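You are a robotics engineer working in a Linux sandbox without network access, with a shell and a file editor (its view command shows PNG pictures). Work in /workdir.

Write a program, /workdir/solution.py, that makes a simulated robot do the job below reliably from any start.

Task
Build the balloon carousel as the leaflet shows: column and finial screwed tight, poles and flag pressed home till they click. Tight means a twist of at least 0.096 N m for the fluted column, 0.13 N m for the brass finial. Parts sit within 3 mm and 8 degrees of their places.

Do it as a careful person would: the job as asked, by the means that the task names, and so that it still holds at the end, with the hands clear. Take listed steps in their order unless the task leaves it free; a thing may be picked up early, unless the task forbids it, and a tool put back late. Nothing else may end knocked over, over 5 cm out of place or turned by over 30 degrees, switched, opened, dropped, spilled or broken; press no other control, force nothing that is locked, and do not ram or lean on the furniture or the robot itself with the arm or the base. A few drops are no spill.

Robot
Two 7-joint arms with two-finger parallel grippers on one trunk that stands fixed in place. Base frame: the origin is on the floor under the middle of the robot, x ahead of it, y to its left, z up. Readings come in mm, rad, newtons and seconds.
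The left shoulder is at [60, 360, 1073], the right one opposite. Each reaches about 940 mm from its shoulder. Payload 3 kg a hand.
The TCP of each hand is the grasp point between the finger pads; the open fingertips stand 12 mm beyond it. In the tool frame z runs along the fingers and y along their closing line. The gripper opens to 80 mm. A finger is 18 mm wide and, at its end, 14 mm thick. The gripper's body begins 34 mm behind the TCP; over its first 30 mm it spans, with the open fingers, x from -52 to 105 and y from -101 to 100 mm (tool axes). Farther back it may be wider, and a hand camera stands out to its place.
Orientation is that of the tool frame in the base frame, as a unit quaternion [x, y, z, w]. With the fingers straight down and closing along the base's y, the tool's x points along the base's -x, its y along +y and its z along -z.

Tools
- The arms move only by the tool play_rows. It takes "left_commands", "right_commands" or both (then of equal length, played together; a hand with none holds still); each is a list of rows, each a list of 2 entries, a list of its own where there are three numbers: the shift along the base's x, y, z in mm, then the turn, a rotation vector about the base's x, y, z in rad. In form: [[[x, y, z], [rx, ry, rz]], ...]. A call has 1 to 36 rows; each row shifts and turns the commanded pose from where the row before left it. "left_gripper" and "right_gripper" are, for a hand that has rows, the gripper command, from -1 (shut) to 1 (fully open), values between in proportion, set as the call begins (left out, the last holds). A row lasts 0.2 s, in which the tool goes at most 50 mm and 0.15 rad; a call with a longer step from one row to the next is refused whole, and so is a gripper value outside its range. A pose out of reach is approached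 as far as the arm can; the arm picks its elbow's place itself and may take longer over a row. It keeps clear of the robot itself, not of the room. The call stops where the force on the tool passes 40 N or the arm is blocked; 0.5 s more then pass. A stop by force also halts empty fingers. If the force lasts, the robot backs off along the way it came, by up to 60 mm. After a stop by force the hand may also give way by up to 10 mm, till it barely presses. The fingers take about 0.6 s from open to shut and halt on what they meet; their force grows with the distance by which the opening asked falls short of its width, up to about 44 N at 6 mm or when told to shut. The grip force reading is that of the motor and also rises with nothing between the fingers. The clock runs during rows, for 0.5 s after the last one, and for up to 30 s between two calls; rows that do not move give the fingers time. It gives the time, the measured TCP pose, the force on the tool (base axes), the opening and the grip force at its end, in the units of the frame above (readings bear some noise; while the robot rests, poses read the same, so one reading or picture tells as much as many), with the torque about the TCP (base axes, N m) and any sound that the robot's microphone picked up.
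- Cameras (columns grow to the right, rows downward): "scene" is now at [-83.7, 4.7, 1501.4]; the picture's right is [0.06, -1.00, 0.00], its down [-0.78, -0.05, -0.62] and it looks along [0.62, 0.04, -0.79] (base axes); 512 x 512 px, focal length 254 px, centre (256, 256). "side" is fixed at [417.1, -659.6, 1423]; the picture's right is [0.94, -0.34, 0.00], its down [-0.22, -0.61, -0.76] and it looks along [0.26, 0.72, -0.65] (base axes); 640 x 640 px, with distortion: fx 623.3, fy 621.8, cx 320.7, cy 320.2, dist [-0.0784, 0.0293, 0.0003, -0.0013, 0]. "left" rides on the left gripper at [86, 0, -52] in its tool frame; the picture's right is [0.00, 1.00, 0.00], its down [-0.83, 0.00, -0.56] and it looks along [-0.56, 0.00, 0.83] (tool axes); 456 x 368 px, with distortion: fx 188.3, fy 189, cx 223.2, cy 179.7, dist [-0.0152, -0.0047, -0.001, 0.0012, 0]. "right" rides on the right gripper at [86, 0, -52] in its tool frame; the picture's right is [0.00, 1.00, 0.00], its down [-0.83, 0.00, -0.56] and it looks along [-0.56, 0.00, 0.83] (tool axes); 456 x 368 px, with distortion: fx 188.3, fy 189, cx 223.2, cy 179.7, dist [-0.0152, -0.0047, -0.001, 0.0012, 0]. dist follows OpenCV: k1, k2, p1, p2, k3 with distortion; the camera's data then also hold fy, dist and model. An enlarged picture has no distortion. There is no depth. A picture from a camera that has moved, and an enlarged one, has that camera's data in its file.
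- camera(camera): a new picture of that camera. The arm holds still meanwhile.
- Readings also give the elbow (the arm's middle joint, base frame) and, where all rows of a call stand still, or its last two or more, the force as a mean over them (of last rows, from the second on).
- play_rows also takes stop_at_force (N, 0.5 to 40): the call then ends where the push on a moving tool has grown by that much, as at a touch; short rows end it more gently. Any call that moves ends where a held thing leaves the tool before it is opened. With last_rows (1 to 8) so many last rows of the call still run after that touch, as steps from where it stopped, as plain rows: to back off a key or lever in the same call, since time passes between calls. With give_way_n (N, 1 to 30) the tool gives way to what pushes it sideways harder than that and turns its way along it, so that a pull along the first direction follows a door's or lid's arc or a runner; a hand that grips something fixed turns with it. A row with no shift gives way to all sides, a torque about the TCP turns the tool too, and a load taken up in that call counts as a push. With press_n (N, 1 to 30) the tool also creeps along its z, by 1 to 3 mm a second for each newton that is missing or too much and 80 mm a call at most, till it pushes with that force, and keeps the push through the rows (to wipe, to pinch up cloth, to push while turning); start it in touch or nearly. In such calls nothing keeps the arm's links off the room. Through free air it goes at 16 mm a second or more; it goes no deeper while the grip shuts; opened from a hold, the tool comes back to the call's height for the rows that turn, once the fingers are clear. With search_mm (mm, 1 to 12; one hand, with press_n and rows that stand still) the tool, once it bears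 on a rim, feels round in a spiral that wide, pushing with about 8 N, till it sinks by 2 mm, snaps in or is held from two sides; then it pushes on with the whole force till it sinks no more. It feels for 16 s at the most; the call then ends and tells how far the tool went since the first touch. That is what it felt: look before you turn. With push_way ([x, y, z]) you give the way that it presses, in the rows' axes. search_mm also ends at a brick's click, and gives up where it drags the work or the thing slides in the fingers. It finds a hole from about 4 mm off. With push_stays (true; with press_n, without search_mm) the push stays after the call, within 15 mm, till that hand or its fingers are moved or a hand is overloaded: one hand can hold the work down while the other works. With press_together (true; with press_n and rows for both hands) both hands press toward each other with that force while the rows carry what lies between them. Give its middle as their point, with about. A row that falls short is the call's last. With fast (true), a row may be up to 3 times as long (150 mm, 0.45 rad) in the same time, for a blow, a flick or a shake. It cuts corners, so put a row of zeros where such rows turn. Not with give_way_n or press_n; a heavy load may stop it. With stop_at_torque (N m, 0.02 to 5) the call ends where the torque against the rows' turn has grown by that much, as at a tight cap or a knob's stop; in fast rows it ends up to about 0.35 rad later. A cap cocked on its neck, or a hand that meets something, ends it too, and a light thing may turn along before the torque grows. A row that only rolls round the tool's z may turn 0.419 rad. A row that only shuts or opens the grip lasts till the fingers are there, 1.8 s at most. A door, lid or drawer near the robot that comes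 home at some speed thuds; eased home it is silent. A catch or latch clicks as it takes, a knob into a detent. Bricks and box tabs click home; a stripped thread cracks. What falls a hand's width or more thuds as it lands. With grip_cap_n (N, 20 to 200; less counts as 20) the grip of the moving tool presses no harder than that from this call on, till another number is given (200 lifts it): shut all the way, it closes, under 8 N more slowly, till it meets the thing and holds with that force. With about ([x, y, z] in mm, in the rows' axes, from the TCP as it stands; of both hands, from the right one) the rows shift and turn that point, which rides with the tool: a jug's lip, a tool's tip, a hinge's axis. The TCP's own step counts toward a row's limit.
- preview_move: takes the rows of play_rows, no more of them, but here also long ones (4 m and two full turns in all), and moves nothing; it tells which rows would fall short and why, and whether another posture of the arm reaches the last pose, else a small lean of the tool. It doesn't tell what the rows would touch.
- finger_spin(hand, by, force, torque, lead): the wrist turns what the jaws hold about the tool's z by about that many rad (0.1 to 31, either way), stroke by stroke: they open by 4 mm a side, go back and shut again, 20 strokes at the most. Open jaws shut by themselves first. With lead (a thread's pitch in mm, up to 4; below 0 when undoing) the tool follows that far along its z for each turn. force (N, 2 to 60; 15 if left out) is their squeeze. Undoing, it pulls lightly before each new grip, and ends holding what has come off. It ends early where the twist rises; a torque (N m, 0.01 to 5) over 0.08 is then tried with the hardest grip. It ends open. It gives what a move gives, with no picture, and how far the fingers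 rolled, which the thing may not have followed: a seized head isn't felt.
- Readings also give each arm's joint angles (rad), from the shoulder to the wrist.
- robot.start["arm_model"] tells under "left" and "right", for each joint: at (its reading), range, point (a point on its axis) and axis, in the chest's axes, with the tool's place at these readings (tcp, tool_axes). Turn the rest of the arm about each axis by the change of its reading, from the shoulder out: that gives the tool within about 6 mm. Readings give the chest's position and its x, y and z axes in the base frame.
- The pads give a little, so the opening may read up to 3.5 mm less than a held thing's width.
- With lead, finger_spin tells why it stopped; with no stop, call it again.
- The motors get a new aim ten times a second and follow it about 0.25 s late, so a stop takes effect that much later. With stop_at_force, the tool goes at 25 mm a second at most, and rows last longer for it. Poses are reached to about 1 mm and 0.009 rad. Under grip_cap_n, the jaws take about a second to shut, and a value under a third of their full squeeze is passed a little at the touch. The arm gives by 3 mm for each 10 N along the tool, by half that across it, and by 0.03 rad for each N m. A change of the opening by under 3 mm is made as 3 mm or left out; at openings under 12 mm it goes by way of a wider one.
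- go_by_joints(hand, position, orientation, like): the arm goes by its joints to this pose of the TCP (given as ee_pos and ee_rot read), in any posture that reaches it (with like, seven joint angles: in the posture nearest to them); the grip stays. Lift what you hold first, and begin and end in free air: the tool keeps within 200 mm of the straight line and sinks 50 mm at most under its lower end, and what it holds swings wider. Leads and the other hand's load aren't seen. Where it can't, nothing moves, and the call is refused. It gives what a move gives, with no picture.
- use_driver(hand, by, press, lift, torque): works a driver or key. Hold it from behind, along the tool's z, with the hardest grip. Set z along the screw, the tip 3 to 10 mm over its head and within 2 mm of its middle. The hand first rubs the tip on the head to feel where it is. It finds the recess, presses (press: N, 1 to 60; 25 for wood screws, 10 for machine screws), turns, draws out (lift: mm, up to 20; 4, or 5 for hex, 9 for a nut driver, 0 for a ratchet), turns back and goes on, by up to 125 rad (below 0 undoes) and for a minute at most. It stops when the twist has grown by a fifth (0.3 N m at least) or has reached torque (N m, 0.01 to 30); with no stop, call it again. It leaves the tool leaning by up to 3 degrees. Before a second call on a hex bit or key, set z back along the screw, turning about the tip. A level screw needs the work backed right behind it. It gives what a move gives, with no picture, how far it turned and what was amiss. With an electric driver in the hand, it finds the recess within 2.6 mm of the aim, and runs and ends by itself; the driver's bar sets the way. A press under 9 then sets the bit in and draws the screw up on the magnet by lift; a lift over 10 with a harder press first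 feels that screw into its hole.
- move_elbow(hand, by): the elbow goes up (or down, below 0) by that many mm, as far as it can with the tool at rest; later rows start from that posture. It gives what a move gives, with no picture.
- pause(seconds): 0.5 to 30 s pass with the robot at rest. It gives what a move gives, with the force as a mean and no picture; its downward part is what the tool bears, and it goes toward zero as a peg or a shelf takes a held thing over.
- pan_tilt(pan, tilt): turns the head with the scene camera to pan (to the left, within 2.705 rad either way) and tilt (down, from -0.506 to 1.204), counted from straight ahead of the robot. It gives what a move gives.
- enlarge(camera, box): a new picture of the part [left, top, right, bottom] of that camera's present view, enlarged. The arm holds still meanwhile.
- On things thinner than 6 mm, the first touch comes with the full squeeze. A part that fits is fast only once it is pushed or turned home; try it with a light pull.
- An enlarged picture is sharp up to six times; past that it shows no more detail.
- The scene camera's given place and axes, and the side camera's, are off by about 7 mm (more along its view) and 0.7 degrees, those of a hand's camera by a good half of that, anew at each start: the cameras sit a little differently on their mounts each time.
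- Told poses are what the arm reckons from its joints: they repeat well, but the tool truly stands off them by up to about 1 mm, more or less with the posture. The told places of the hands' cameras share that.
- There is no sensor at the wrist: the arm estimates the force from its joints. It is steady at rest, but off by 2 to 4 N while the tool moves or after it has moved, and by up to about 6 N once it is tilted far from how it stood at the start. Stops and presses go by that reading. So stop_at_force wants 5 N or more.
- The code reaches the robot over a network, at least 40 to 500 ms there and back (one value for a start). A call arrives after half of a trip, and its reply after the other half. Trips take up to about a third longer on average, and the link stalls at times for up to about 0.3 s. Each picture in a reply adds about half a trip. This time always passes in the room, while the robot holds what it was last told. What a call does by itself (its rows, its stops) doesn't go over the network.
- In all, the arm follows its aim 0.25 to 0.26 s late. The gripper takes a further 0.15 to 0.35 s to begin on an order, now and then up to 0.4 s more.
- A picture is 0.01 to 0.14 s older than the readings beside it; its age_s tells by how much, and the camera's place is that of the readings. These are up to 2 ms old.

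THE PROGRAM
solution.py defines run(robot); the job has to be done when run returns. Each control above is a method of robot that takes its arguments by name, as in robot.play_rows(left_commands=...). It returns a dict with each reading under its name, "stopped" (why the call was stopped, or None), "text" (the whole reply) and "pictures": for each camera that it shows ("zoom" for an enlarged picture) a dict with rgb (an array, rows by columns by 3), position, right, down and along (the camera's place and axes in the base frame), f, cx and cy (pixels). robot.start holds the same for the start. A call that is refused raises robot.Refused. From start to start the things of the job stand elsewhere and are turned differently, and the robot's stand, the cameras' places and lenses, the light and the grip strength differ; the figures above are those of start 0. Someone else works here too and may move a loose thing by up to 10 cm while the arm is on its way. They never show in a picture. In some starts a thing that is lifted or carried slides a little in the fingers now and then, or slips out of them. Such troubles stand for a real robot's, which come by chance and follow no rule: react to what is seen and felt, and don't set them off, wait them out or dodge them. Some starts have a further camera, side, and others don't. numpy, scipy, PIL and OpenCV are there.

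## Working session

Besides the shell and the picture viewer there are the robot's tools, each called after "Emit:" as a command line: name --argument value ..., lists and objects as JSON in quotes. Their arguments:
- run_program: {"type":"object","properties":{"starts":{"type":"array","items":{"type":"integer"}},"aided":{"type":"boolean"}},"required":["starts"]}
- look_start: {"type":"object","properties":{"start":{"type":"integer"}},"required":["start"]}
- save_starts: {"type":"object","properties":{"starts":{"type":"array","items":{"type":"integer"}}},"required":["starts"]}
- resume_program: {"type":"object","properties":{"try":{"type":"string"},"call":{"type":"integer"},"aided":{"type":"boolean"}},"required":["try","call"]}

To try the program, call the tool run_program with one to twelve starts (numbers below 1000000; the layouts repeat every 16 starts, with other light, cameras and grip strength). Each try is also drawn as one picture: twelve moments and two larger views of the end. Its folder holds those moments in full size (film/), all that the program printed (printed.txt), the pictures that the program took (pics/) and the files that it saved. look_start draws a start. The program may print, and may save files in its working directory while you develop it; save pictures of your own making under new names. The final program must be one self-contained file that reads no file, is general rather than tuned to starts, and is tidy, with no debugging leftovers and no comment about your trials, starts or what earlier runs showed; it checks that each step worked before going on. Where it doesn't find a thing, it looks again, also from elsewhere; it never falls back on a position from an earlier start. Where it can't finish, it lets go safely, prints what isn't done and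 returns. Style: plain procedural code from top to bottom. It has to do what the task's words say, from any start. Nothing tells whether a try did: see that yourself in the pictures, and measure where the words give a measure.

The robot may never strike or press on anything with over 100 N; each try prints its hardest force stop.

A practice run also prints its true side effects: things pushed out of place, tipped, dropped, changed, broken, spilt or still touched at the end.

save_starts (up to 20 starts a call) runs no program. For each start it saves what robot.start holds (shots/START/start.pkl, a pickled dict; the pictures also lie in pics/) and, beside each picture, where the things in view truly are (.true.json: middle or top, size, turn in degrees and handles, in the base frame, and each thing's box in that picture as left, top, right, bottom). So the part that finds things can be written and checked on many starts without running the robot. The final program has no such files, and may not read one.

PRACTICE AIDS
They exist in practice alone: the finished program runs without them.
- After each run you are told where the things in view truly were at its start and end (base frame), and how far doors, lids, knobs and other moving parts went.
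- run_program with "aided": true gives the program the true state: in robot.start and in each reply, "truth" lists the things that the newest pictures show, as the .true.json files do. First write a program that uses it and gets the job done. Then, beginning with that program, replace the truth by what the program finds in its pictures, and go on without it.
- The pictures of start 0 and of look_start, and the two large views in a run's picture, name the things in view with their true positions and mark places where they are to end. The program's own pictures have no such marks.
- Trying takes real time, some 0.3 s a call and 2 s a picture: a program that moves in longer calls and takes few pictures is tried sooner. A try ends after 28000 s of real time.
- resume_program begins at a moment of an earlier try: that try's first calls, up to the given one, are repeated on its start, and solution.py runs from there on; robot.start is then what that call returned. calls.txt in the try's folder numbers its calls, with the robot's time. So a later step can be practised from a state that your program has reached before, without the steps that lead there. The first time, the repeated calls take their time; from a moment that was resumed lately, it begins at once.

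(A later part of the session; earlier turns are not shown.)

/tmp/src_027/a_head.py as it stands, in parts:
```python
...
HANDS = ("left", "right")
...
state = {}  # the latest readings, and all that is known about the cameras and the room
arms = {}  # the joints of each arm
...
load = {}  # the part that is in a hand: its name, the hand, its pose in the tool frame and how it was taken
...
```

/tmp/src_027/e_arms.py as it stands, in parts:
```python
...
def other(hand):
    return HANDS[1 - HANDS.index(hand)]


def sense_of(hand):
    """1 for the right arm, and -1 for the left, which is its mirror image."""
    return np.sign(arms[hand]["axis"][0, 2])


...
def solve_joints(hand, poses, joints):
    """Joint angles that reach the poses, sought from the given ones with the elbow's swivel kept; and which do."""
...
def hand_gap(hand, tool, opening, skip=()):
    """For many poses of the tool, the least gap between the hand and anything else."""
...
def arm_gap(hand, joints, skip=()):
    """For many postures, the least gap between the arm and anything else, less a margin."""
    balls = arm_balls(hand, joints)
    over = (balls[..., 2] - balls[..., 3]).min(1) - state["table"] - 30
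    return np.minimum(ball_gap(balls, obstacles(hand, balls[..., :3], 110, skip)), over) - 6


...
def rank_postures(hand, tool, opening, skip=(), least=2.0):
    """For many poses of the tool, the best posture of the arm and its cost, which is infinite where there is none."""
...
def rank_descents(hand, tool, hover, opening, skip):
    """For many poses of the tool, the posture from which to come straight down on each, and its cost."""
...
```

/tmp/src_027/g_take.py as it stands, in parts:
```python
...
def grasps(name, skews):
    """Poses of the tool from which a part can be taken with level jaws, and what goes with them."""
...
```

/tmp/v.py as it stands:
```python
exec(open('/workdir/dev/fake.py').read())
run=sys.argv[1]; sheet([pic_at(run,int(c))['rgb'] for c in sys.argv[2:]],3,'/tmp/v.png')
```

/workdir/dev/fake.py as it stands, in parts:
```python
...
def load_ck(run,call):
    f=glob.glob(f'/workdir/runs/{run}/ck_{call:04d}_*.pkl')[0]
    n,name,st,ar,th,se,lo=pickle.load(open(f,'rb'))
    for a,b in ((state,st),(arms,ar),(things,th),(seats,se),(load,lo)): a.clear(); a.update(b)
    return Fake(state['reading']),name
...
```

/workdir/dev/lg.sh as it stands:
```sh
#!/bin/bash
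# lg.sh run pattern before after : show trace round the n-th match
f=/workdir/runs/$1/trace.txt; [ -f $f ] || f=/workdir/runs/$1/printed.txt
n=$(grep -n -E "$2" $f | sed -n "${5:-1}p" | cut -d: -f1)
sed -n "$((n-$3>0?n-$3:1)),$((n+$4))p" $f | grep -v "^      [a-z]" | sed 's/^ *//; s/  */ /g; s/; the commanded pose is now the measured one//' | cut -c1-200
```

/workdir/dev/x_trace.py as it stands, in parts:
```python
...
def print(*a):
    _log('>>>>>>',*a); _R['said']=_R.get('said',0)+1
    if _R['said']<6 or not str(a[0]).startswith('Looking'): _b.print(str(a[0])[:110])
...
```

```bash
cd /workdir && ls runs/027_start64 | head -60; grep -v "^      [a-z]" runs/027_start64/trace.txt | grep -E "clear_the_way|shift_aside|bring_base|pick_up finial|>>>>|take_stock|REFUSED" | cut -c1-220 | head -60; grep -A14 "take_stock" runs/027_start64/trace.txt | head -18; cat dev/t_plan.py
```

```text
calls.pkl
calls.txt
ck_0051_column.pkl
ck_0064_putcolumn.pkl
ck_0104_pole1.pkl
ck_0117_putpole1.pkl
ck_0139_pole2.pkl
ck_0150_putpole2.pkl
ck_0167_pole3.pkl
ck_0179_putpole3.pkl
ck_0195_pole4.pkl
ck_0207_setback.pkl
ck_0238_pole4.pkl
ck_0252_putpole4.pkl
ck_0269_balloonred.pkl
ck_0281_putballoonred.pkl
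ck_0295_balloonblue.pkl
ck_0307_putballoonblue.pkl
ck_0324_balloonyellow.pkl
ck_0331_putballoonyellow.pkl
ck_0350_balloongreen.pkl
ck_0362_putballoongreen.pkl
ck_0377_canopy.pkl
ck_0391_putcanopy.pkl
ck_0408_finial.pkl
ck_0428_setback.pkl
ck_0459_finial.pkl
ck_0479_setback.pkl
ck_0508_finial.pkl
ck_0531_setback.pkl
ck_0561_finial.pkl
ck_0582_setback.pkl
ck_0613_finial.pkl
ck_0633_setback.pkl
ck_0662_finial.pkl
ck_0683_setback.pkl
ck_0713_finial.pkl
ck_0733_setback.pkl
ck_0764_finial.pkl
ck_0784_setback.pkl
ck_0789_end.pkl
film
film.png
pics
printed.txt
solution.py
trace.txt
    58   51 take_stock 0  -> None 
    58   51 bring_base_near   -> None 
    58   51  shift_aside balloon blue  -> False 
    58   51   pick_up finial {..} [-0.8 -0.4  0.   0.4  0.8]  -> False {}
    58   51  shift_aside finial  -> False 
    58   51 clear_the_way   -> None 
>>>>>> Looking again: stopped in row 5 (right hand): the held thing left the tool; the commanded pose is now the measured one.
   392  238 take_stock 1  -> None 
            *** REFUSED 309 go_by_joints it found no way there; nothing moved
   654  408  pick_up finial {..}  -> False {}
   654  408   pick_up finial {..} [-0.8 -0.4  0.   0.4  0.8]  -> False {}
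   654  408  shift_aside finial  -> False 
   670  416  pick_up finial {..}  -> False {}
   670  416   pick_up finial {..} [-0.8 -0.4  0.   0.4  0.8]  -> False {}
   670  416  shift_aside finial  -> False 
   679  422  pick_up finial {..}  -> False {}
   679  422   pick_up finial {..} [-0.8 -0.4  0.   0.4  0.8]  -> False {}
   679  422  shift_aside finial  -> False 
   689  428  pick_up finial {..}  -> False {}
   689  428   pick_up finial {..} [-0.8 -0.4  0.   0.4  0.8]  -> False {}
   689  428  shift_aside finial  -> False 
>>>>>> Looking again: there is no way to take the finial.
   718  459 take_stock 2  -> None 
   718  459  pick_up finial {..}  -> False {}
   718  459   pick_up finial {..} [-0.8 -0.4  0.   0.4  0.8]  -> False {}
   718  459  shift_aside finial  -> False 
   737  467  pick_up finial {..}  -> False {}
   737  467   pick_up finial {..} [-0.8 -0.4  0.   0.4  0.8]  -> False {}
   737  467  shift_aside finial  -> False 
   748  473  pick_up finial {..}  -> False {}
   748  473   pick_up finial {..} [-0.8 -0.4  0.   0.4  0.8]  -> False {}
   748  473  shift_aside finial  -> False 
   758  479  pick_up finial {..}  -> False {}
   758  479   pick_up finial {..} [-0.8 -0.4  0.   0.4  0.8]  -> False {}
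   758  479  shift_aside finial  -> False 
>>>>>> Looking again: there is no way to take the finial.
   783  508 take_stock 3  -> None 
   783  508  pick_up finial {..}  -> False {}
   783  508   pick_up finial {..} [-0.8 -0.4  0.   0.4  0.8]  -> False {}
   783  508  shift_aside finial  -> False 
   802  516  pick_up finial {..}  -> False {}
   802  516   pick_up finial {..} [-0.8 -0.4  0.   0.4  0.8]  -> False {}
   802  516  shift_aside finial  -> False 
   815  524  pick_up finial {..}  -> False {}
   815  524   pick_up finial {..} [-0.8 -0.4  0.   0.4  0.8]  -> False {}
   815  524  shift_aside finial  -> False 
   827  531  pick_up finial {..}  -> False {}
   827  531   pick_up finial {..} [-0.8 -0.4  0.   0.4  0.8]  -> False {}
   827  531  shift_aside finial  -> False 
>>>>>> Looking again: there is no way to take the finial.
   851  561 take_stock 4  -> None 
   851  561  pick_up finial {..}  -> False {}
   851  561   pick_up finial {..} [-0.8 -0.4  0.   0.4  0.8]  -> False {}
   851  561  shift_aside finial  -> False 
   870  569  pick_up finial {..}  -> False {}
   870  569   pick_up finial {..} [-0.8 -0.4  0.   0.4  0.8]  -> False {}
   870  569  shift_aside finial  -> False 
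   881  576  pick_up finial {..}  -> False {}
   881  576   pick_up finial {..} [-0.8 -0.4  0.   0.4  0.8]  -> False {}
   881  576  shift_aside finial  -> False 
    58   51 take_stock 0  -> None 
      base <[712.7 -11.9 719.6] h-141 t0.0>
      canopy <[677.3 193.5 719.6] h-12 t0.0>
      balloon red <[ 728.  -294.1  718.9] h178 t0.0>
      balloon blue <[ 893.4 -147.8  719.5] h90 t0.0>
      balloon yellow <[ 620.7 -123.7  719.6] h35 t0.0>
      balloon green <[ 664.  -332.9  719.2] h89 t0.0>
      column <[854.7 216.2 733.5] h-110 t0.0>
      pole 1 <[ 724.6 -177.7  726.1] h124 t0.0>
      pole 2 <[ 665.  -177.6  726.2] h-86 t0.1>
      pole 3 <[ 784.3 -177.9  726.3] h-60 t0.0>
      pole 4 <[ 843.9 -177.8  726.6] h163 t0.0>
      finial <[832.8 -14.3 719.3] h-7 t0.0>
      flag <[793.5 382.6 728.4] h91 t102.7>
      levels [720.1, 719.0] wall 492 offs [array([-0.6,  3.7, -0.7,  7.5,  2.2,  3.6]), array([-2.6,  2.9, -2. ,  0.7,  1.9,  1.3])]
--
   392  238 take_stock 1  -> None 
      base <[711.5 -11.6 720. ] h-145 t0.0>
exec(open('/workdir/dev/fake.py').read())
for s in map(int,sys.argv[1:]):
    r,V,C,T=load_cal(s); r.say=False; th,st=pickle.load(open(f'/tmp/found{s}.pkl','rb')); things.update(th); state['levels']={h:state['table'] for h in HANDS}
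    map_room(V); map_table(V); park(r,'left'); park(r,'right')
    def pick_up(robot,name,goals,skews=(0,)):
        p=plan_grasp(name,goals,skews); print('  base',things['base'][0],'->',goals['poses'][0][0],p and (p['hand'],round(p['cost'],1)))
        if p: set_base((goals['poses'][0][0],goals['poses'][1][0]))
        return False
    print(s,'base',things['base'][0]); bring_base_near(r)
    for name in ("column", *POLES, *BALLOONS, "canopy", "finial", "flag"):
        t0=time.time(); g=seat_goals(name); p=plan_grasp(name,g,(0,)); note_=''
        if not p:
            g2=spare_goals(name,things[name]); p=plan_grasp(name,g2,(0,-.4,.4,-.8,.8)); note_='RELOCATE'
            if not p: print('   ',name,'NO PLAN',things[name][0]); things.pop(name); continue
            print('   ',name,note_,p['hand'],things[name][0],things[name][1][:,2]); things.pop(name); continue
        w=grasps(name,(0,)); tool=tuple(x[p['choice']] for x in w['tool']); held=compose(invert(tool),things[name]); was=things.pop(name)
        j,c=rank_goals(p['hand'],held,w['opening'],g,[other(p['hand'])]); k=c.argmin()
        sl=np.degrees(slant_of(held))
        if abs(sl)>1 or p['cost']>5.5: print('   ',name,p['hand'],was[0].round(),'cost',round(p['cost'],1),'slant',round(sl),'h',g['heights'][k],'t',round(time.time()-t0,1))
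        seats[name]=(g['seats'][k],LEVEL); set_base(things['base'])
```

```bash
cd /workdir && cat > /tmp/a1.py <<'EOF'
exec(open('/workdir/dev/fake.py').read())
r,name=load_ck('027_start64',51)
print(name,state['back'][::10], state['front'],state['wall'])
name='finial'
ways=grasps(name,(0,))
for h in HANDS:
    gap=hand_gap(h,ways['tool'],ways['opening'],[other(h)])
    j,c=rank_postures(h,ways['tool'],ways['opening'],[other(h)])
    j2,c2=rank_descents(h,ways['tool'],ways['hover'],ways['opening'],[other(h)])
    print(h,(gap>2).sum(),np.isfinite(c).sum(),np.isfinite(c2).sum(), gap.max())
    print(gap.reshape(24,9).round())
EOF
python3 /tmp/a1.py; ls runs/027_start64/film
```

```text
column [ 940.    940.    940.    940.    940.   1076.   1076.   1076.   1076.   1076.   1076.   1076.    933.41  935.76  938.12  940.47  942.82  945.18  947.53  949.88  952.24  954.59  956.94 1076.
 1076.   1076.   1076.   1076.   1076.   1076.   1076.   1076.   1076.   1076.  ] 572.0 492.0
left 98 0 0 3.415383828934864
[[-69. -23.  -4.  -4.   3.   3.   3.   3.   3.]
 [-69. -23.  -4.  -4.   3.   3.   3.   3.   3.]
 [-69. -23.  -4.  -4.   3.   3.   3.   3.   3.]
 [-69. -23.  -2.   3.   3.   3.   3.   3.   3.]
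 [-69. -23.  -2.   3.   3.   3.   3.   3.   3.]
 [-69. -23.  -2.   3.   3.   3.  -2.  -4.  -4.]
 [-69. -23.  -1.   3.   3.   3.  -2.  -4.  -4.]
 [-69. -23.   0.   3.   3.   3.  -2.  -4.  -4.]
 [-69. -23.  -2.   3.   3.   3.  -2.  -4.  -4.]
 [-69. -23.   3.   3.   3.   3.  -3.  -4.  -4.]
 [-69. -23.  -0.   3.   3.   3.  -4.  -4.  -4.]
 [-69. -23.  -5.   3.   3.   3.  -4.  -4.  -4.]
 [-69. -23.  -7.   3.   3.   3.  -4.  -4.  -4.]
 [-69. -23.  -4.   3.   3.   3.  -4.  -4.  -4.]
 [-69. -23.   3.   3.   3.   3.  -4.  -4.  -4.]
 [-69. -23.   3.   3.   3.   3.  -3.  -4.  -4.]
 [-69. -23.   3.   3.   3.   3.  -2.  -4.  -4.]
 [-69. -23.  -2.   3.   3.   3.  -2.  -4.  -4.]
 [-69. -23.  -2.   3.   3.   3.  -1.  -4.  -4.]
 [-69. -23.  -2.   3.   3.   3.   0.  -2.  -3.]
 [-69. -23.  -2.   3.   3.   3.   3.   3.   3.]
 [-69. -23.  -2.   3.   3.   3.   3.   3.   3.]
 [-69. -23.  -4.  -4.   3.   3.   3.   3.   3.]
 [-69. -23.  -4.  -4.   3.   3.   3.   3.   3.]]
right 98 0 0 3.415383828934864
[[-69. -23.  -4.  -4.   3.   3.   3.   3.   3.]
 [-69. -23.  -4.  -4.   3.   3.   3.   3.   3.]
 [-69. -23.  -4.  -4.   3.   3.   3.   3.   3.]
 [-69. -23.  -2.   3.   3.   3.   3.   3.   3.]
 [-69. -23.  -2.   3.   3.   3.   3.   3.   3.]
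 [-69. -23.  -2.   3.   3.   3.  -2.  -4.  -4.]
 [-69. -23.  -1.   3.   3.   3.  -2.  -4.  -4.]
 [-69. -23.   0.   3.   3.   3.  -2.  -4.  -4.]
 [-69. -23.  -2.   3.   3.   3.  -2.  -4.  -4.]
 [-69. -23.   3.   3.   3.   3.  -3.  -4.  -4.]
 [-69. -23.  -0.   3.   3.   3.  -4.  -4.  -4.]
 [-69. -23.  -5.   3.   3.   3.  -4.  -4.  -4.]
 [-69. -23.  -7.   3.   3.   3.  -4.  -4.  -4.]
 [-69. -23.  -4.   3.   3.   3.  -4.  -4.  -4.]
 [-69. -23.   3.   3.   3.   3.  -4.  -4.  -4.]
 [-69. -23.   3.   3.   3.   3.  -3.  -4.  -4.]
 [-69. -23.   3.   3.   3.   3.  -2.  -4.  -4.]
 [-69. -23.  -2.   3.   3.   3.  -2.  -4.  -4.]
 [-69. -23.  -2.   3.   3.   3.  -1.  -4.  -4.]
 [-69. -23.  -2.   3.   3.   3.   0.  -2.  -3.]
 [-69. -23.  -2.   3.   3.   3.   3.   3.   3.]
 [-69. -23.  -2.   3.   3.   3.   3.   3.   3.]
 [-69. -23.  -4.  -4.   3.   3.   3.   3.   3.]
 [-69. -23.  -4.  -4.   3.   3.   3.   3.   3.]]
00_0s.png
01_25s.png
02_57s.png
03_108s.png
04_185s.png
05_290s.png
06_361s.png
07_521s.png
08_643s.png
09_795s.png
10_1086s.png
11_1163s.png
```

View /workdir/runs/027_start64/film.png

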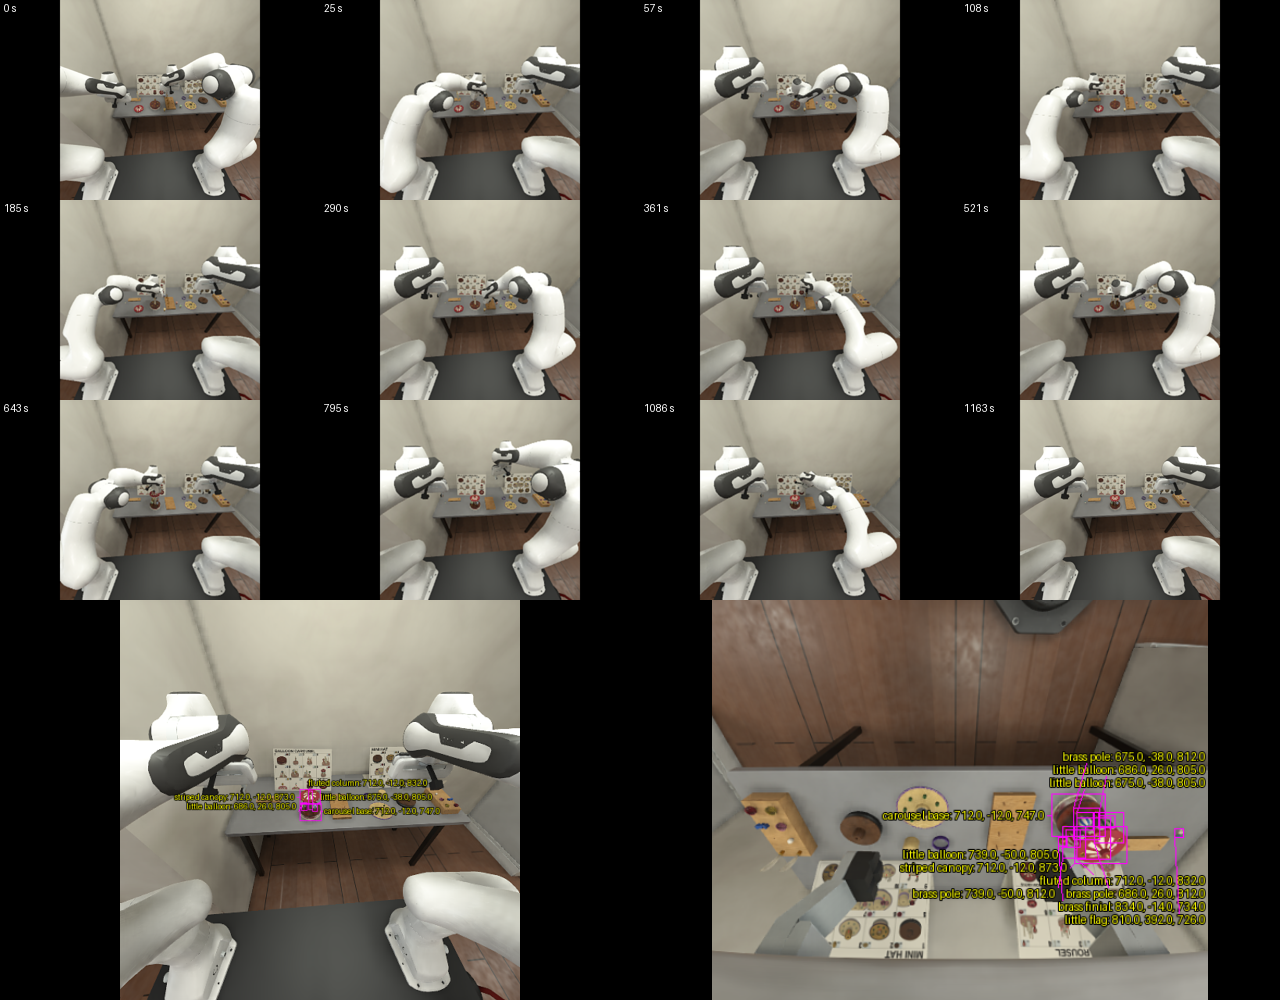

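```bash
cd /workdir && cat > /tmp/a1.py <<'EOF'
exec(open('/workdir/dev/fake.py').read())
r,name=load_ck('027_start64',51)
name='finial'
ways=grasps(name,(0,))
tool=ways['tool']
for hand in HANDS:
    print(hand,arms[hand]['point'][0], np.linalg.norm(tool[0][0]-arms[hand]['point'][0]))
    gap=hand_gap(hand,ways['tool'],ways['opening'],[other(hand)])
    shoulder=arms[hand]['point'][0]
    free=np.flatnonzero(gap>2)
    for swivel in (0,-.5,.5,-1):
        seeds = np.tile([0, 0.5, swivel, 1.7, 0, 1.0, 0], (len(free), 1))
        bearing = np.arctan2(*(tool[0][free] - shoulder)[:, 1::-1].T)
        seeds[:, 0] = bearing * sense_of(hand) - 0.7 * swivel
        joints, reached = solve_joints(hand, (tool[0][free], tool[1][free]), seeds)
        room=arm_gap(hand,joints,[other(hand)])
        print(swivel,reached.sum(),[(divmod(int(f),9),round(float(g))) for f,g in zip(free[reached],room[reached])])
EOF
python3 /tmp/a1.py; for s in 60 61 62 63 64 65 66 67; do python3 - <<EOF
import pickle,glob
f=sorted(glob.glob('/workdir/runs/027_start$s/ck_*column.pkl'))[0]
n,name,st,ar,th,se,lo=pickle.load(open(f,'rb'))
print($s,ar['left']['point'][0].round(),ar['right']['point'][0].round(),'front',st['front'],'back',st['back'].min().round(),'wall',st['wall'],'base',th['base'][0].round())
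EOF
done
```

```text
left [  59.8  359.9 1072.9] 922.5004317150288
0 0 []
-0.5 0 []
0.5 0 []
-1 0 []
right [  59.8 -360.1 1072.9] 911.3635069626117
0 0 []
-0.5 0 []
0.5 0 []
-1 0 []
60 [  60.  360. 1073.] [  60. -360. 1073.] front 524.0 back 892.0 wall 544.0 base [684.  46. 721.]
61 [  60.  360. 1073.] [  60. -360. 1073.] front 524.0 back 884.0 wall 592.0 base [672.  61. 717.]
62 [  60.  360. 1073.] [  60. -360. 1073.] front 524.0 back 884.0 wall 544.0 base [660.  58. 720.]
63 [  60.  360. 1073.] [  60. -360. 1073.] front 524.0 back 896.0 wall 496.0 base [699.  11. 720.]
64 [  60.  360. 1073.] [  60. -360. 1073.] front 572.0 back 932.0 wall 492.0 base [713. -12. 720.]
65 [  60.  360. 1073.] [  60. -360. 1073.] front 524.0 back 880.0 wall 492.0 base [708.  -5. 720.]
66 [  60.  360. 1073.] [  60. -360. 1073.] front 524.0 back 891.0 wall 492.0 base [678.   9. 719.]
67 [  60.  360. 1073.] [  60. -360. 1073.] front 524.0 back 892.0 wall 544.0 base [608. 144. 720.]
```

```bash
cd /workdir && grep -v "^      [a-z]" runs/027_start67/trace.txt | grep -E "flag|>>>>|lower" | tail -70 | sed 's/^ *//; s/  */ /g' | cut -c1-200
```

```text
1061 581 fit [1] flag <[608. 140. 917.5] h26 t0.0> [1] [6] pivot=0 -> (<[608.3 140. 917.3] h29 t0.9>,0.50) 
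1061 581 gauge left flag -> True 
1061 581 inspect left flag -> None <[ 0. 0. 196.8] h-5 t0.0>
1068 585 fit [1] flag <[607.4 142.9 916.3] h29 t0.0> [1] [6] pivot=0 -> (<[607.6 142.8 915.9] h29 t0.7>,0.55) 
1068 585 gauge left flag -> True 
1068 586 fit [1] flag <[607.7 142.9 915.9] h29 t0.0> [1] [6] reaches=(1.50,1,0.60,0.40) -> (<[607.8 142.9 915.8] h29 t0.0>,0.55) 
1068 586 look_at_tip left flag -> [607.81 142.94 951.76] 
1078 592 lower left 47.50 -> 26.10 z [608.1 142.8 956.6] F [-0.4, 0.0, 3.3] op 27.4 clicked False
1078 592 come_down_on flag [0.5 3.65] -0.70 -> ! 
1078 592 fit_part flag -> ! 
>>>>>> Looking again: the fingers met something over the flag.
1105 623 fit [1] flag <[607.8 141.4 916.9] h29 t0.0> [1] [6] pivot=0 -> (<[607.9 141.3 917.1] h24 t0.4>,0.50) 
1105 623 gauge left flag -> True 
1105 623 inspect left flag -> None <[ 0. 0. 196.5] h-9 t0.0>
1113 627 fit [1] flag <[607.8 142.7 916.8] h24 t0.0> [1] [6] pivot=0 -> (<[607.9 142.7 916.1] h24 t0.7>,0.54) 
1113 627 gauge left flag -> True 
1113 628 fit [1] flag <[608. 142.7 916.1] h24 t0.0> [1] [6] reaches=(1.50,1,0.60,0.40) -> (<[608.2 142.7 915.9] h24 t0.0>,0.56) 
1113 628 look_at_tip left flag -> [608.2 142.68 951.95] 
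1123 634 lower left 47.50 -> 25.30 z [609.1 141.9 956.6] F [-0.3, 1.0, 2.8] op 27.1 clicked False
1123 634 come_down_on flag [0.43 3.57] -0.63 -> ! 
1123 634 fit_part flag -> ! 
>>>>>> Looking again: the fingers met something over the flag.
1149 665 fit [1] flag <[607.8 140.7 917.4] h25 t0.0> [1] [6] pivot=0 -> (<[608.1 140.6 917.2] h21 t0.7>,0.48) 
1149 665 gauge left flag -> True 
1149 665 inspect left flag -> None <[ 0. 0. 196.6] h-13 t0.0>
1156 669 fit [1] flag <[607.4 142.7 916.3] h21 t0.0> [1] [6] pivot=0 -> (<[607.6 142.7 915.9] h20 t0.8>,0.57) 
1156 669 gauge left flag -> True 
1156 670 fit [1] flag <[607.8 142.9 915.9] h20 t0.0> [1] [6] reaches=(1.50,1,0.60,0.40) -> (<[607.8 142.8 915.7] h20 t0.0>,0.60) 
1156 670 look_at_tip left flag -> [607.8 142.87 951.75] 
1165 676 lower left 47.50 -> 26.60 z [608.1 142.7 957.2] F [-0.8, 0.0, 2.5] op 27.1 clicked False
1165 676 come_down_on flag [0.37 3.51] -0.56 -> ! 
1165 676 fit_part flag -> ! 
>>>>>> Looking again: the fingers met something over the flag.
1195 708 fit [1] flag <[607.7 140. 917.1] h20 t0.0> [1] [6] pivot=0 -> (<[608.2 140. 917.2] h16 t0.9>,0.52) 
1195 708 gauge left flag -> True 
1195 708 inspect left flag -> None <[ 0. 0. 196.7] h-18 t0.0>
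1202 712 fit [1] flag <[607.9 142.9 916.7] h16 t0.0> [1] [6] pivot=0 -> (<[608. 142.9 916. ] h10 t0.8>,0.62) 
1202 712 gauge left flag -> True 
1202 713 fit [1] flag <[608.2 143.1 916. ] h10 t0.0> [1] [6] reaches=(1.50,1,0.60,0.40) -> (<[608.1 143.1 915.9] h10 t0.0>,0.63) 
1202 713 look_at_tip left flag -> [608.12 143.09 951.9 ] 
1211 719 lower left 47.50 -> 26.20 z [608.8 142.4 957. ] F [-1.8, 0.0, 3.5] op 27.1 clicked False
1211 719 come_down_on flag [0.27 3.41] -0.47 -> ! 
1211 719 fit_part flag -> ! 
>>>>>> Looking again: the fingers met something over the flag.
1240 750 fit [1] flag <[607.7 141.3 917.6] h10 t0.0> [1] [6] pivot=0 -> (<[607.9 141.2 917.1] h11 t0.6>,0.51) 
1240 750 gauge left flag -> True 
1240 750 inspect left flag -> None <[ 0. 0. 196.5] h-23 t0.0>
1251 754 fit [1] flag <[607.4 142.1 913.7] h11 t0.0> [1] [6] pivot=0 -> (<[607.4 142.2 913.7] h5 t0.1>,0.63) 
1251 754 gauge left flag -> True 
1251 755 fit [1] flag <[607.5 142.2 913.7] h5 t0.0> [1] [6] reaches=(1.50,1,0.60,0.40) -> (<[607.6 142.2 913.8] h5 t0.0>,0.60) 
1251 755 look_at_tip left flag -> [607.63 142.18 949.77] 
1259 760 lower left 47.50 -> 28.30 z [608.5 141.5 956.8] F [0.5, 0.3, 2.9] op 27.4 clicked False
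1259 760 come_down_on flag [0.19 3.33] -0.39 -> ! 
1259 760 fit_part flag -> ! 
>>>>>> Looking again: the fingers met something over the flag.
1291 791 fit [1] flag <[608. 140.6 917. ] h-85 t0.0> [1] [6] pivot=0 -> (<[608.2 140.6 917.1] h-86 t0.6>,0.64) 
1291 791 gauge left flag -> True 
1291 791 inspect left flag -> None <[ 0. 0. 196.5] h-30 t0.0>
1299 795 fit [1] flag <[609.1 142.2 914. ] h-86 t0.0> [1] [6] pivot=0 -> (<[609. 142.2 913.9] h-84 t0.3>,0.78) 
1299 795 gauge left flag -> True 
1299 796 fit [1] flag <[608.9 142.1 913.9] h-84 t0.0> [1] [6] reaches=(1.50,1,0.60,0.40) -> (<[608.9 142.2 913.9] h-85 t0.0>,0.76) 
1299 796 look_at_tip left flag -> [608.92 142.2 949.87] 
1307 800 lower left 47.50 -> -0.30 z [609. 143.1 928.3] F [-1.6, 0.9, 0.0] op 26.4 clicked False
1308 801 come_down_on flag [-1.5 1.64] -0.27 -> left 
1319 809 fit [1] flag <[608.5 141.9 913. ] h-102 t0.0> [1] [6] pivot=0 -> (<[608.6 141.8 912.9] h-102 t0.2>,0.73) 
1319 809 gauge left flag -> True 
1319 809 inspect left flag -> None <[ 0. 0. 193.] h-45 t0.0>
1319 809 fit_part flag -> None 
>>>>>> The carousel is built.
>>>>>> real 1653 cpu 130
```

```bash
cd /workdir && grep -v "^      [a-z]" runs/027_start67/trace.txt | grep -n -E "put_on flag|fit_part finial" ; dev/lg.sh 027_start67 "fit_part finial" 0 45; python3 dev/calls.py 027_start67 555 600 flag
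```

```text
361:   975  508 fit_part finial  -> None 
378:  1015  534  put_on flag  -> None 
975 508 fit_part finial -> None 
986 515 locate [2] flag -> 1.72 <[867.2 315.3 727.8] h-123 t92.6>
986 515 look_closely flag -> None 
991 518 locate [1] flag -> 1.09 <[866.6 315.6 727.6] h-122 t91.0>
997 521 lower left 49.63 -> 3.23 z [856.6 321.4 734. ] F [-1.4, 0.1, 4.1] op 26.7 clicked False
1000 523 pick_up flag {..} -> True left w 12.2 slant 79 <[-10.6 -0. 10.8] h-123 t100.7>
1007 527 carry {..} -> 23 
1007 528 fit_load {..} 10 [1] -> (<[606.7 141.5 960.8] h17 t0.4>,0.68) 
1007 528 look_at_load -> None <[-12. 0.3 11.7] h-122 t100.8><[607.4 142.3 960.7] h18 t0.3>
1007 529 base_turn [1] 0.60 -> -0.12 
1007 529 fit [1] canopy <[607.2 142.8 854.6] h123 t0.0> [1] [6] riders=[0] -> (<[607.2 142.8 854.9] h123 t0.0>,0.51) 
1007 529 fit [1] canopy <[607.2 142.8 854.6] h117 t0.0> [1] [6] riders=[0] -> (<[607.3 142.7 854.9] h117 t0.0>,0.50) 
1007 529 look_at_base left -> True <[607.2 142.7 720.9] h34 t0.0>
1007 530 fit [1] finial <[608.6 142.9 892.9] h-12 t0.0> [1] [6] reaches=(1.50,1,0.60,0.40) -> (<[608.7 142.9 892.9] h-12 t0.0>,0.64) 
1007 530 look_at_tip left finial -> [608.69 142.89 921.94] 
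1007 530 look_at_seat [ 0. 0. 193.] -> [608.69 142.89 913.9 ] 
1012 532 lower left 11.08 6 -> -0.52 z [616.1 147.8 927.8] F [2.4, 2.9, 5.0] op 12.2 clicked False
1015 534 put_on flag -> None 
1015 535 base_turn [1] 0.60 -> -0.46 
1015 535 fit [1] canopy <[607.9 142.4 854.6] h123 t0.0> [1] [6] riders=[0] -> (<[607.9 142.4 854.6] h123 t0.0>,0.64) 
1015 535 fit [1] canopy <[607.9 142.4 854.6] h97 t0.0> [1] [6] riders=[0] -> (<[607.8 142.5 854.5] h98 t0.0>,0.50) 
1015 535 look_at_base left -> True <[607.9 142.4 720.6] h33 t0.0>
1015 536 fit [1] flag <[607.7 142.7 911.1] h18 t0.0> [1] [6] pivot=0 -> (<[607.9 142.7 912.3] h21 t0.5>,0.63) 
1015 536 gauge left flag -> True 
1015 536 inspect left flag -> None <[ 0. 0. 193.] h-12 t0.0>
1022 541 base_turn [1] 0.60 -> 0.00 
1022 541 fit [1] canopy <[607.5 142. 854.6] h123 t0.0> [1] [6] riders=[0] -> (<[607.7 142.1 854.5] h123 t0.0>,0.73) 
1022 541 look_at_base left -> True <[607.7 142.1 720.5] h34 t0.0>
1022 542 fit [1] flag <[607.5 142.7 916. ] h21 t0.0> [1] [6] pivot=0 -> (<[607.6 142.6 915.6] h26 t0.7>,0.57) 
1022 542 gauge left flag -> True 
1022 543 fit [1] flag <[607.8 142.7 915.6] h26 t0.0> [1] [6] reaches=(1.50,1,0.60,0.40) -> (<[607.9 142.7 915.5] h26 t0.0>,0.58) 
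1022 543 look_at_tip left flag -> [607.86 142.74 951.47] 
1031 549 lower left 47.50 -> 27.00 z [608.3 142.1 956.6] F [0.0, 0.1, 1.1] op 27.1 clicked False
1031 549 come_down_on flag [0.37 3.51] -0.57 -> ! 
1031 549 fit_part flag -> ! 
>>>>>> Looking again: the fingers met something over the flag.
1036 552 back_off -> None 
1061 579 base_turn [3] 3.14 -> -0.00 
1061 579 find_base [16] -> None 
1061 579 take_stock 2 -> None 
555 go_by r  {} -> [619.9, -230.6, 1080.2] F [-1.1, 0.2, 0.2] Tz -0.01 op 79.9 
         little flag [610.0, 137.0, 932.0] -87.0 0
556 enlarge right take_stock
         little flag [610.0, 137.0, 932.0] -87.0 0
557 enlarge right take_stock
         little flag [610.0, 137.0, 932.0] -87.0 0
558 enlarge right take_stock
         little flag [610.0, 137.0, 932.0] -87.0 0
559 enlarge right take_stock
         little flag [610.0, 137.0, 932.0] -87.0 0
560 play_ r 1x [0. 0. 0.] [0. 0. 0.] {'right_gripper': 1.0} -> [619.9, -230.6, 1080.2] F [-1.1, 0.3, 0.4] Tz -0.01 op 79.9 
         little flag [610.0, 137.0, 932.0] -87.0 0
561 go_by r  {} -> [660.3, -39.7, 1079.8] F [-0.7, 1.1, 0.3] Tz 0.1 op 79.9 
         little flag [610.0, 137.0, 932.0] -87.0 0
562 enlarge right take_stock
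         little flag [610.0, 137.0, 932.0] -87.0 0
563 enlarge right take_stock
         little flag [610.0, 137.0, 932.0] -87.0 0
564 enlarge right take_stock
         little flag [610.0, 137.0, 932.0] -87.0 0
565 enlarge right take_stock
         little flag [610.0, 137.0, 932.0] -87.0 0
566 go_by r  {} -> [564.5, -249.9, 1169.0] F [-0.9, 0.9, 0.3] Tz -0.03 op 79.9 
         little flag [610.0, 137.0, 932.0] -87.0 0
567 go_by r  {} -> [400.2, -380.1, 1159.8] F [-0.9, 1.4, 1.7] Tz 0.03 op 79.9 
         little flag [610.0, 137.0, 932.0] -87.0 0
568 play_ l 1x [0. 0. 0.] [0. 0. 0.] {'left_gripper': 1.0} -> [399.9, 320.0, 1159.8] F [-0.8, 0.1, -0.8] Tz -0.12 op 79.9 
         little flag [610.0, 137.0, 932.0] -87.0 0
569 go_by l  {} -> [640.4, 99.9, 1079.2] F [-0.4, 1.6, 0.1] Tz -0.12 op 79.9 
         little flag [610.0, 137.0, 932.0] -87.0 0
570 enlarge left take_stock
         little flag [610.0, 137.0, 932.0] -87.0 0
571 enlarge left take_stock
         little flag [610.0, 137.0, 932.0] -87.0 0
572 enlarge left take_stock
         little flag [610.0, 137.0, 932.0] -87.0 0
573 enlarge left take_stock
         little flag [610.0, 137.0, 932.0] -87.0 0
574 play_ l 1x [0. 0. 0.] [0. 0. 0.] {'left_gripper': 1.0} -> [640.2, 100.2, 1079.5] F [-0.4, 1.1, -0.3] Tz -0.16 op 79.9 
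         little flag [610.0, 137.0, 932.0] -87.0 0
575 go_by l  {} -> [659.7, -50.0, 1079.9] F [-0.6, 2.0, 0.3] Tz -0.1 op 79.9 
         little flag [610.0, 137.0, 932.0] -87.0 0
576 enlarge left take_stock
         little flag [610.0, 137.0, 932.0] -87.0 0
577 enlarge left take_stock
         little flag [610.0, 137.0, 932.0] -87.0 0
578 enlarge left take_stock
         little flag [610.0, 137.0, 932.0] -87.0 0
579 enlarge left take_stock
         little flag [610.0, 137.0, 932.0] -87.0 0
580 enlarge left look_at_base
         little flag [610.0, 137.0, 932.0] -87.0 0
581 enlarge left gauge
         little flag [610.0, 137.0, 932.0] -87.0 0
582 play_ l 1x [0. 0. 0.] [0. 0. 0.] {'left_gripper': -0.33} -> [659.7, -49.9, 1079.8] F [-0.5, 2.1, 0.4] Tz -0.16 op 27.4 
         little flag [610.0, 137.0, 932.0] -87.0 0
583 go_by l  {} -> [607.2, 141.9, 978.8] F [-0.6, -0.9, 0.1] Tz -0.25 op 27.4 
         little flag [610.0, 137.0, 932.0] -87.0 0
584 enlarge left look_at_base
         little flag [610.0, 137.0, 932.0] -87.0 0
585 enlarge left gauge
         little flag [610.0, 137.0, 932.0] -87.0 0
586 enlarge left look_at_tip
         little flag [610.0, 137.0, 932.0] -87.0 0
587 play_ l 1x [ 0.6  1.  -0.9] [-0.    0.01 -0.  ] {} -> [608.4, 142.7, 978.1] F [-0.6, -0.4, 0.0] Tz -0.13 op 27.4 
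         little flag [610.0, 137.0, 932.0] -87.0 0
588 play_ l 1x [-0.6  0.2 -0.2] [0. 0. 0.] {} -> [608.3, 142.8, 977.9] F [-0.7, -0.3, 0.0] Tz -0.13 op 27.4 
         little flag [610.0, 137.0, 932.0] -87.0 0
589 play_ l 1x [-0.5  0.1 -0. ] [0. 0. 0.] {} -> [607.3, 142.7, 978.0] F [-0.4, 0.1, 0.3] Tz -0.18 op 27.4 
         little flag [610.0, 137.0, 932.0] -87.0 0
590 play_ l 1x [ 0.5  0.2 -0.1] [0. 0. 0.] {} -> [607.4, 142.7, 978.0] F [-0.3, 0.2, 0.3] Tz -0.19 op 27.4 
         little flag [610.0, 137.0, 932.0] -87.0 0
591 play_ l 14x [  0.    0.  -47.5] [0. 0. 0.] {'stop_at_force': 7} -> [608.0, 142.8, 956.9] F [-0.8, 1.3, 1.6] Tz -0.09 op 27.4 stopped in row 9 (left hand): the force on the tool changed by as much
         little flag [610.0, 137.0, 932.0] -86.0 1
592 play_ l 8x [  0.    0.  -26.4] [0. 0. 0.] {'stop_at_force': 8} -> [608.1, 142.8, 956.6] F [-0.4, 0.0, 3.3] Tz -0.03 op 27.4 stopped in row 4 (left hand): the force on the tool changed by as much
         little flag [610.0, 137.0, 932.0] -87.0 1
593 pause r  {'seconds': 1} -> [400.0, -380.0, 1160.0] F [-2.3, 1.8, 0.1] Tz -0.05 op 79.9 
         little flag [610.0, 137.0, 932.0] -87.0 1
594 play_ l 1x [0. 0. 0.] [0. 0. 0.] {'left_gripper': 0.01} -> [607.9, 143.3, 954.7] F [-0.5, 1.0, 0.5] Tz -0.12 op 40.3 
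         little flag [610.0, 137.0, 932.0] -86.0 0
595 play_ l 5x [ 0.  0. 45.] [0. 0. 0.] {} -> [608.0, 143.3, 999.9] F [-1.2, 0.5, -1.2] Tz -0.06 op 40.3 
         little flag [610.0, 137.0, 932.0] -86.0 0
596 go_by l  {} -> [399.1, 320.4, 1159.7] F [0.1, -0.2, -0.2] Tz -0.02 op 40.3 
         little flag [610.0, 137.0, 932.0] -86.0 0
597 play_ r 1x [0. 0. 0.] [0. 0. 0.] {'right_gripper': 1.0} -> [400.0, -380.0, 1160.0] F [-1.8, 2.3, 0.1] Tz 0.13 op 79.9 
         little flag [610.0, 137.0, 932.0] -86.0 0
598 go_by r  {} -> [579.9, -299.4, 1080.2] F [-2.1, 0.3, 0.1] Tz 0.12 op 79.9 
         little flag [610.0, 137.0, 932.0] -86.0 0
599 enlarge right take_stock
         little flag [610.0, 137.0, 932.0] -86.0 0
600 enlarge right take_stock
         little flag [610.0, 137.0, 932.0] -86.0 0
```

```bash
cd /workdir && python3 dev/calls.py 027_start67 513 549 flag | awk 'NR==1||!(/little/&&$0==p){print} /little/{p=$0}' | cut -c1-170; python3 /tmp/v.py 027_start67 514 515 518 528 536 542
```

```text
513 enlarge left look_closely
         little flag [849.0, 319.0, 725.0] -118.0 92
514 go_by l  {} -> [834.0, 312.0, 840.2] F [-1.1, 0.7, 0.9] Tz -0.09 op 37.6 
515 enlarge left look_closely
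516 play_ l 1x [0. 0. 0.] [0. 0. 0.] {'left_gripper': -0.33} -> [834.0, 312.2, 840.4] F [-1.2, 0.6, 1.0] Tz -0.08 op 26.7 
517 go_by l  {} -> [856.7, 321.3, 777.9] F [-1.4, 0.8, -0.3] Tz -0.03 op 26.7 
518 enlarge left pick_up
519 play_ l 1x [-0.6  0.1  2.6] [-0.  0. -0.] {} -> [856.2, 321.4, 780.4] F [-0.8, 1.7, -0.7] Tz -0.18 op 26.7 
520 play_ l 15x [  0.    0.  -49.6] [0. 0. 0.] {'stop_at_force': 7} -> [856.7, 321.4, 734.1] F [-1.3, -0.4, 0.7] Tz -0.11 op 26.7 stopped in row 15 (left hand): the force
521 play_ l 1x [ 0.   0.  -3.3] [0. 0. 0.] {'stop_at_force': 8} -> [856.6, 321.4, 734.0] F [-1.4, 0.1, 4.1] Tz -0.11 op 26.7 
522 play_ l 1x [0. 0. 5.] [0. 0. 0.] {} -> [855.4, 321.4, 735.1] F [-1.3, 0.2, -0.6] Tz -0.01 op 26.7 
523 play_ l 1x [0. 0. 0.] [0. 0. 0.] {'left_gripper': -1.0, 'grip_cap_n': 200} -> [855.6, 321.6, 736.1] F [-0.9, 0.2, -0.6] Tz -0.06 op 12.2 
         little flag [848.0, 318.0, 725.0] -118.0 91
524 play_ l 5x [ 0.   0.  44.8] [0. 0. 0.] {} -> [856.1, 321.7, 780.4] F [-0.7, 0.5, -2.7] Tz -0.11 op 12.2 
         little flag [849.0, 319.0, 770.0] -118.0 91
525 play_ l 1x [-0.  -0.1 20.4] [-0. -0. -0.] {} -> [855.5, 321.4, 801.5] F [-0.6, 0.7, -0.2] Tz -0.12 op 12.2 
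         little flag [848.0, 318.0, 791.0] -118.0 91
526 go_by l  {} -> [614.8, 147.0, 993.2] F [1.3, 2.1, 2.4] Tz -0.1 op 12.2 
         little flag [610.0, 136.0, 998.0] -71.0 0
527 play_ l 1x [  0.3  -0.  -19.4] [-0. -0.  0.] {} -> [615.1, 147.2, 974.7] F [1.9, 2.3, 3.7] Tz -0.07 op 12.2 
         little flag [610.0, 136.0, 979.0] -71.0 1
528 enlarge left look_at_load
529 enlarge left look_at_base
530 enlarge left look_at_tip
531 play_ l 4x [  1.4   0.7 -34.9] [-0.01  0.    0.  ] {} -> [616.3, 147.7, 939.4] F [1.5, 2.9, 4.5] Tz -0.06 op 12.2 
         little flag [611.0, 137.0, 944.0] -71.0 0
532 play_ l 4x [  0.    0.  -11.1] [0. 0. 0.] {'stop_at_force': 6} -> [616.1, 147.8, 927.8] F [2.4, 2.9, 5.0] Tz -0.01 op 12.2 
         little flag [611.0, 137.0, 933.0] -71.0 0
533 play_ l 1x [0. 0. 0.] [0. 0. 0.] {'left_gripper': -0.33} -> [616.1, 147.8, 928.0] F [2.2, 2.7, 5.0] Tz -0.04 op 27.1 
         little flag [611.0, 137.0, 932.0] -71.0 0
534 play_ l 5x [ 0.  0. 50.] [0. 0. 0.] {} -> [617.1, 147.9, 978.6] F [2.3, 1.4, 3.0] Tz -0.06 op 27.1 
         little flag [609.0, 137.0, 932.0] -88.0 0
535 enlarge left look_at_base
536 enlarge left gauge
537 play_ l 1x [0. 0. 0.] [0. 0. 0.] {'left_gripper': -0.33} -> [616.9, 147.8, 978.5] F [1.8, 1.0, 2.6] Tz -0.11 op 27.1 
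538 play_ l 2x [ 0.3  0.6 44.4] [0. 0. 0.] {} -> [616.9, 148.9, 1022.5] F [2.6, 2.0, 1.9] Tz -0.08 op 27.1 
539 go_by l  {} -> [607.6, 142.6, 1020.8] F [0.0, 0.6, -1.4] Tz -0.2 op 27.1 
540 play_ l 2x [  0.3  -0.2 -45.2] [-0. -0.  0.] {} -> [608.5, 142.3, 975.4] F [-1.9, 1.2, 0.1] Tz 0.02 op 27.1 
541 enlarge left look_at_base
542 enlarge left gauge
543 enlarge left look_at_tip
544 play_ l 1x [-0.6  0.4  2.2] [ 0.    0.   -0.01] {} -> [607.3, 143.1, 977.2] F [-1.0, 1.7, -1.3] Tz -0.05 op 27.1 
545 play_ l 1x [ 0.6 -0.4  0.4] [0. 0. 0.] {} -> [608.6, 142.1, 977.4] F [-1.5, 1.7, -0.8] Tz -0.03 op 27.1 
546 play_ l 1x [-0.7  0.6  0.2] [0. 0. 0.] {} -> [607.3, 143.3, 978.2] F [-1.0, 1.0, -1.2] Tz 0.07 op 27.1 
547 play_ l 1x [ 0.6 -0.6 -0.6] [0. 0. 0.] {} -> [607.5, 141.9, 977.1] F [-1.6, 0.5, -0.6] Tz 0.01 op 27.1 
548 play_ l 14x [  0.    0.  -47.5] [0. 0. 0.] {'stop_at_force': 7} -> [608.5, 141.7, 956.8] F [-1.2, -0.1, 1.6] Tz -0.05 op 27.1 stopped in row 9 (left hand): the force 
549 play_ l 8x [  0.    0.  -27.2] [0. 0. 0.] {'stop_at_force': 8} -> [608.3, 142.1, 956.6] F [0.0, 0.1, 1.1] Tz -0.07 op 27.1 stopped in row 3 (left hand): the force on 
         little flag [609.0, 137.0, 932.0] -87.0 0Traceback (most recent call last):
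  File "/tmp/v.py", line 2, in <module>
    run=sys.argv[1]; sheet([pic_at(run,int(c))['rgb'] for c in sys.argv[2:]],3,'/tmp/v.png')
                            ~~~~~~^^^^^^^^^^^^
  File "<string>", line 32, in pic_at
ValueError: 514 is not in list
```

View /tmp/v.png

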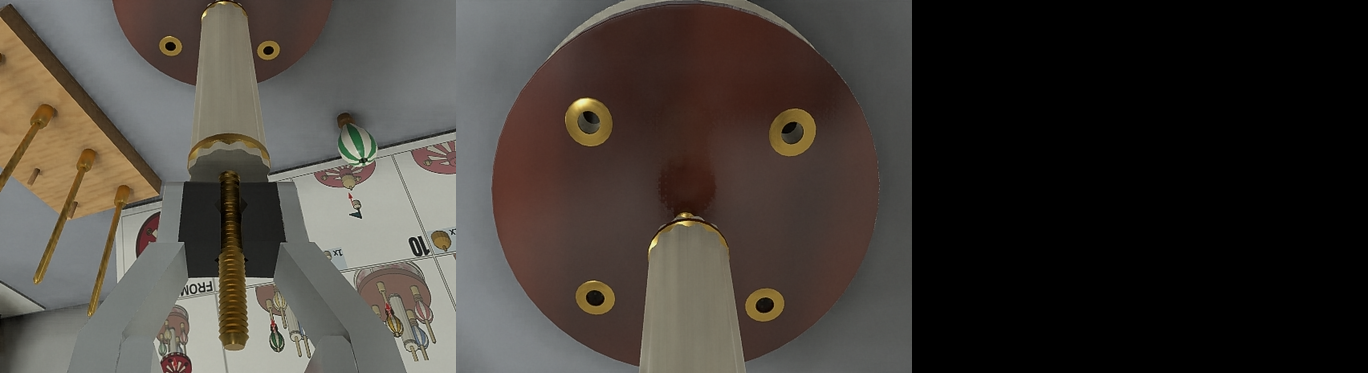

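```bash
cd /workdir && python3 /tmp/v.py 027_start67 513 515 518 528 536 542
```

```text
(no output)
```

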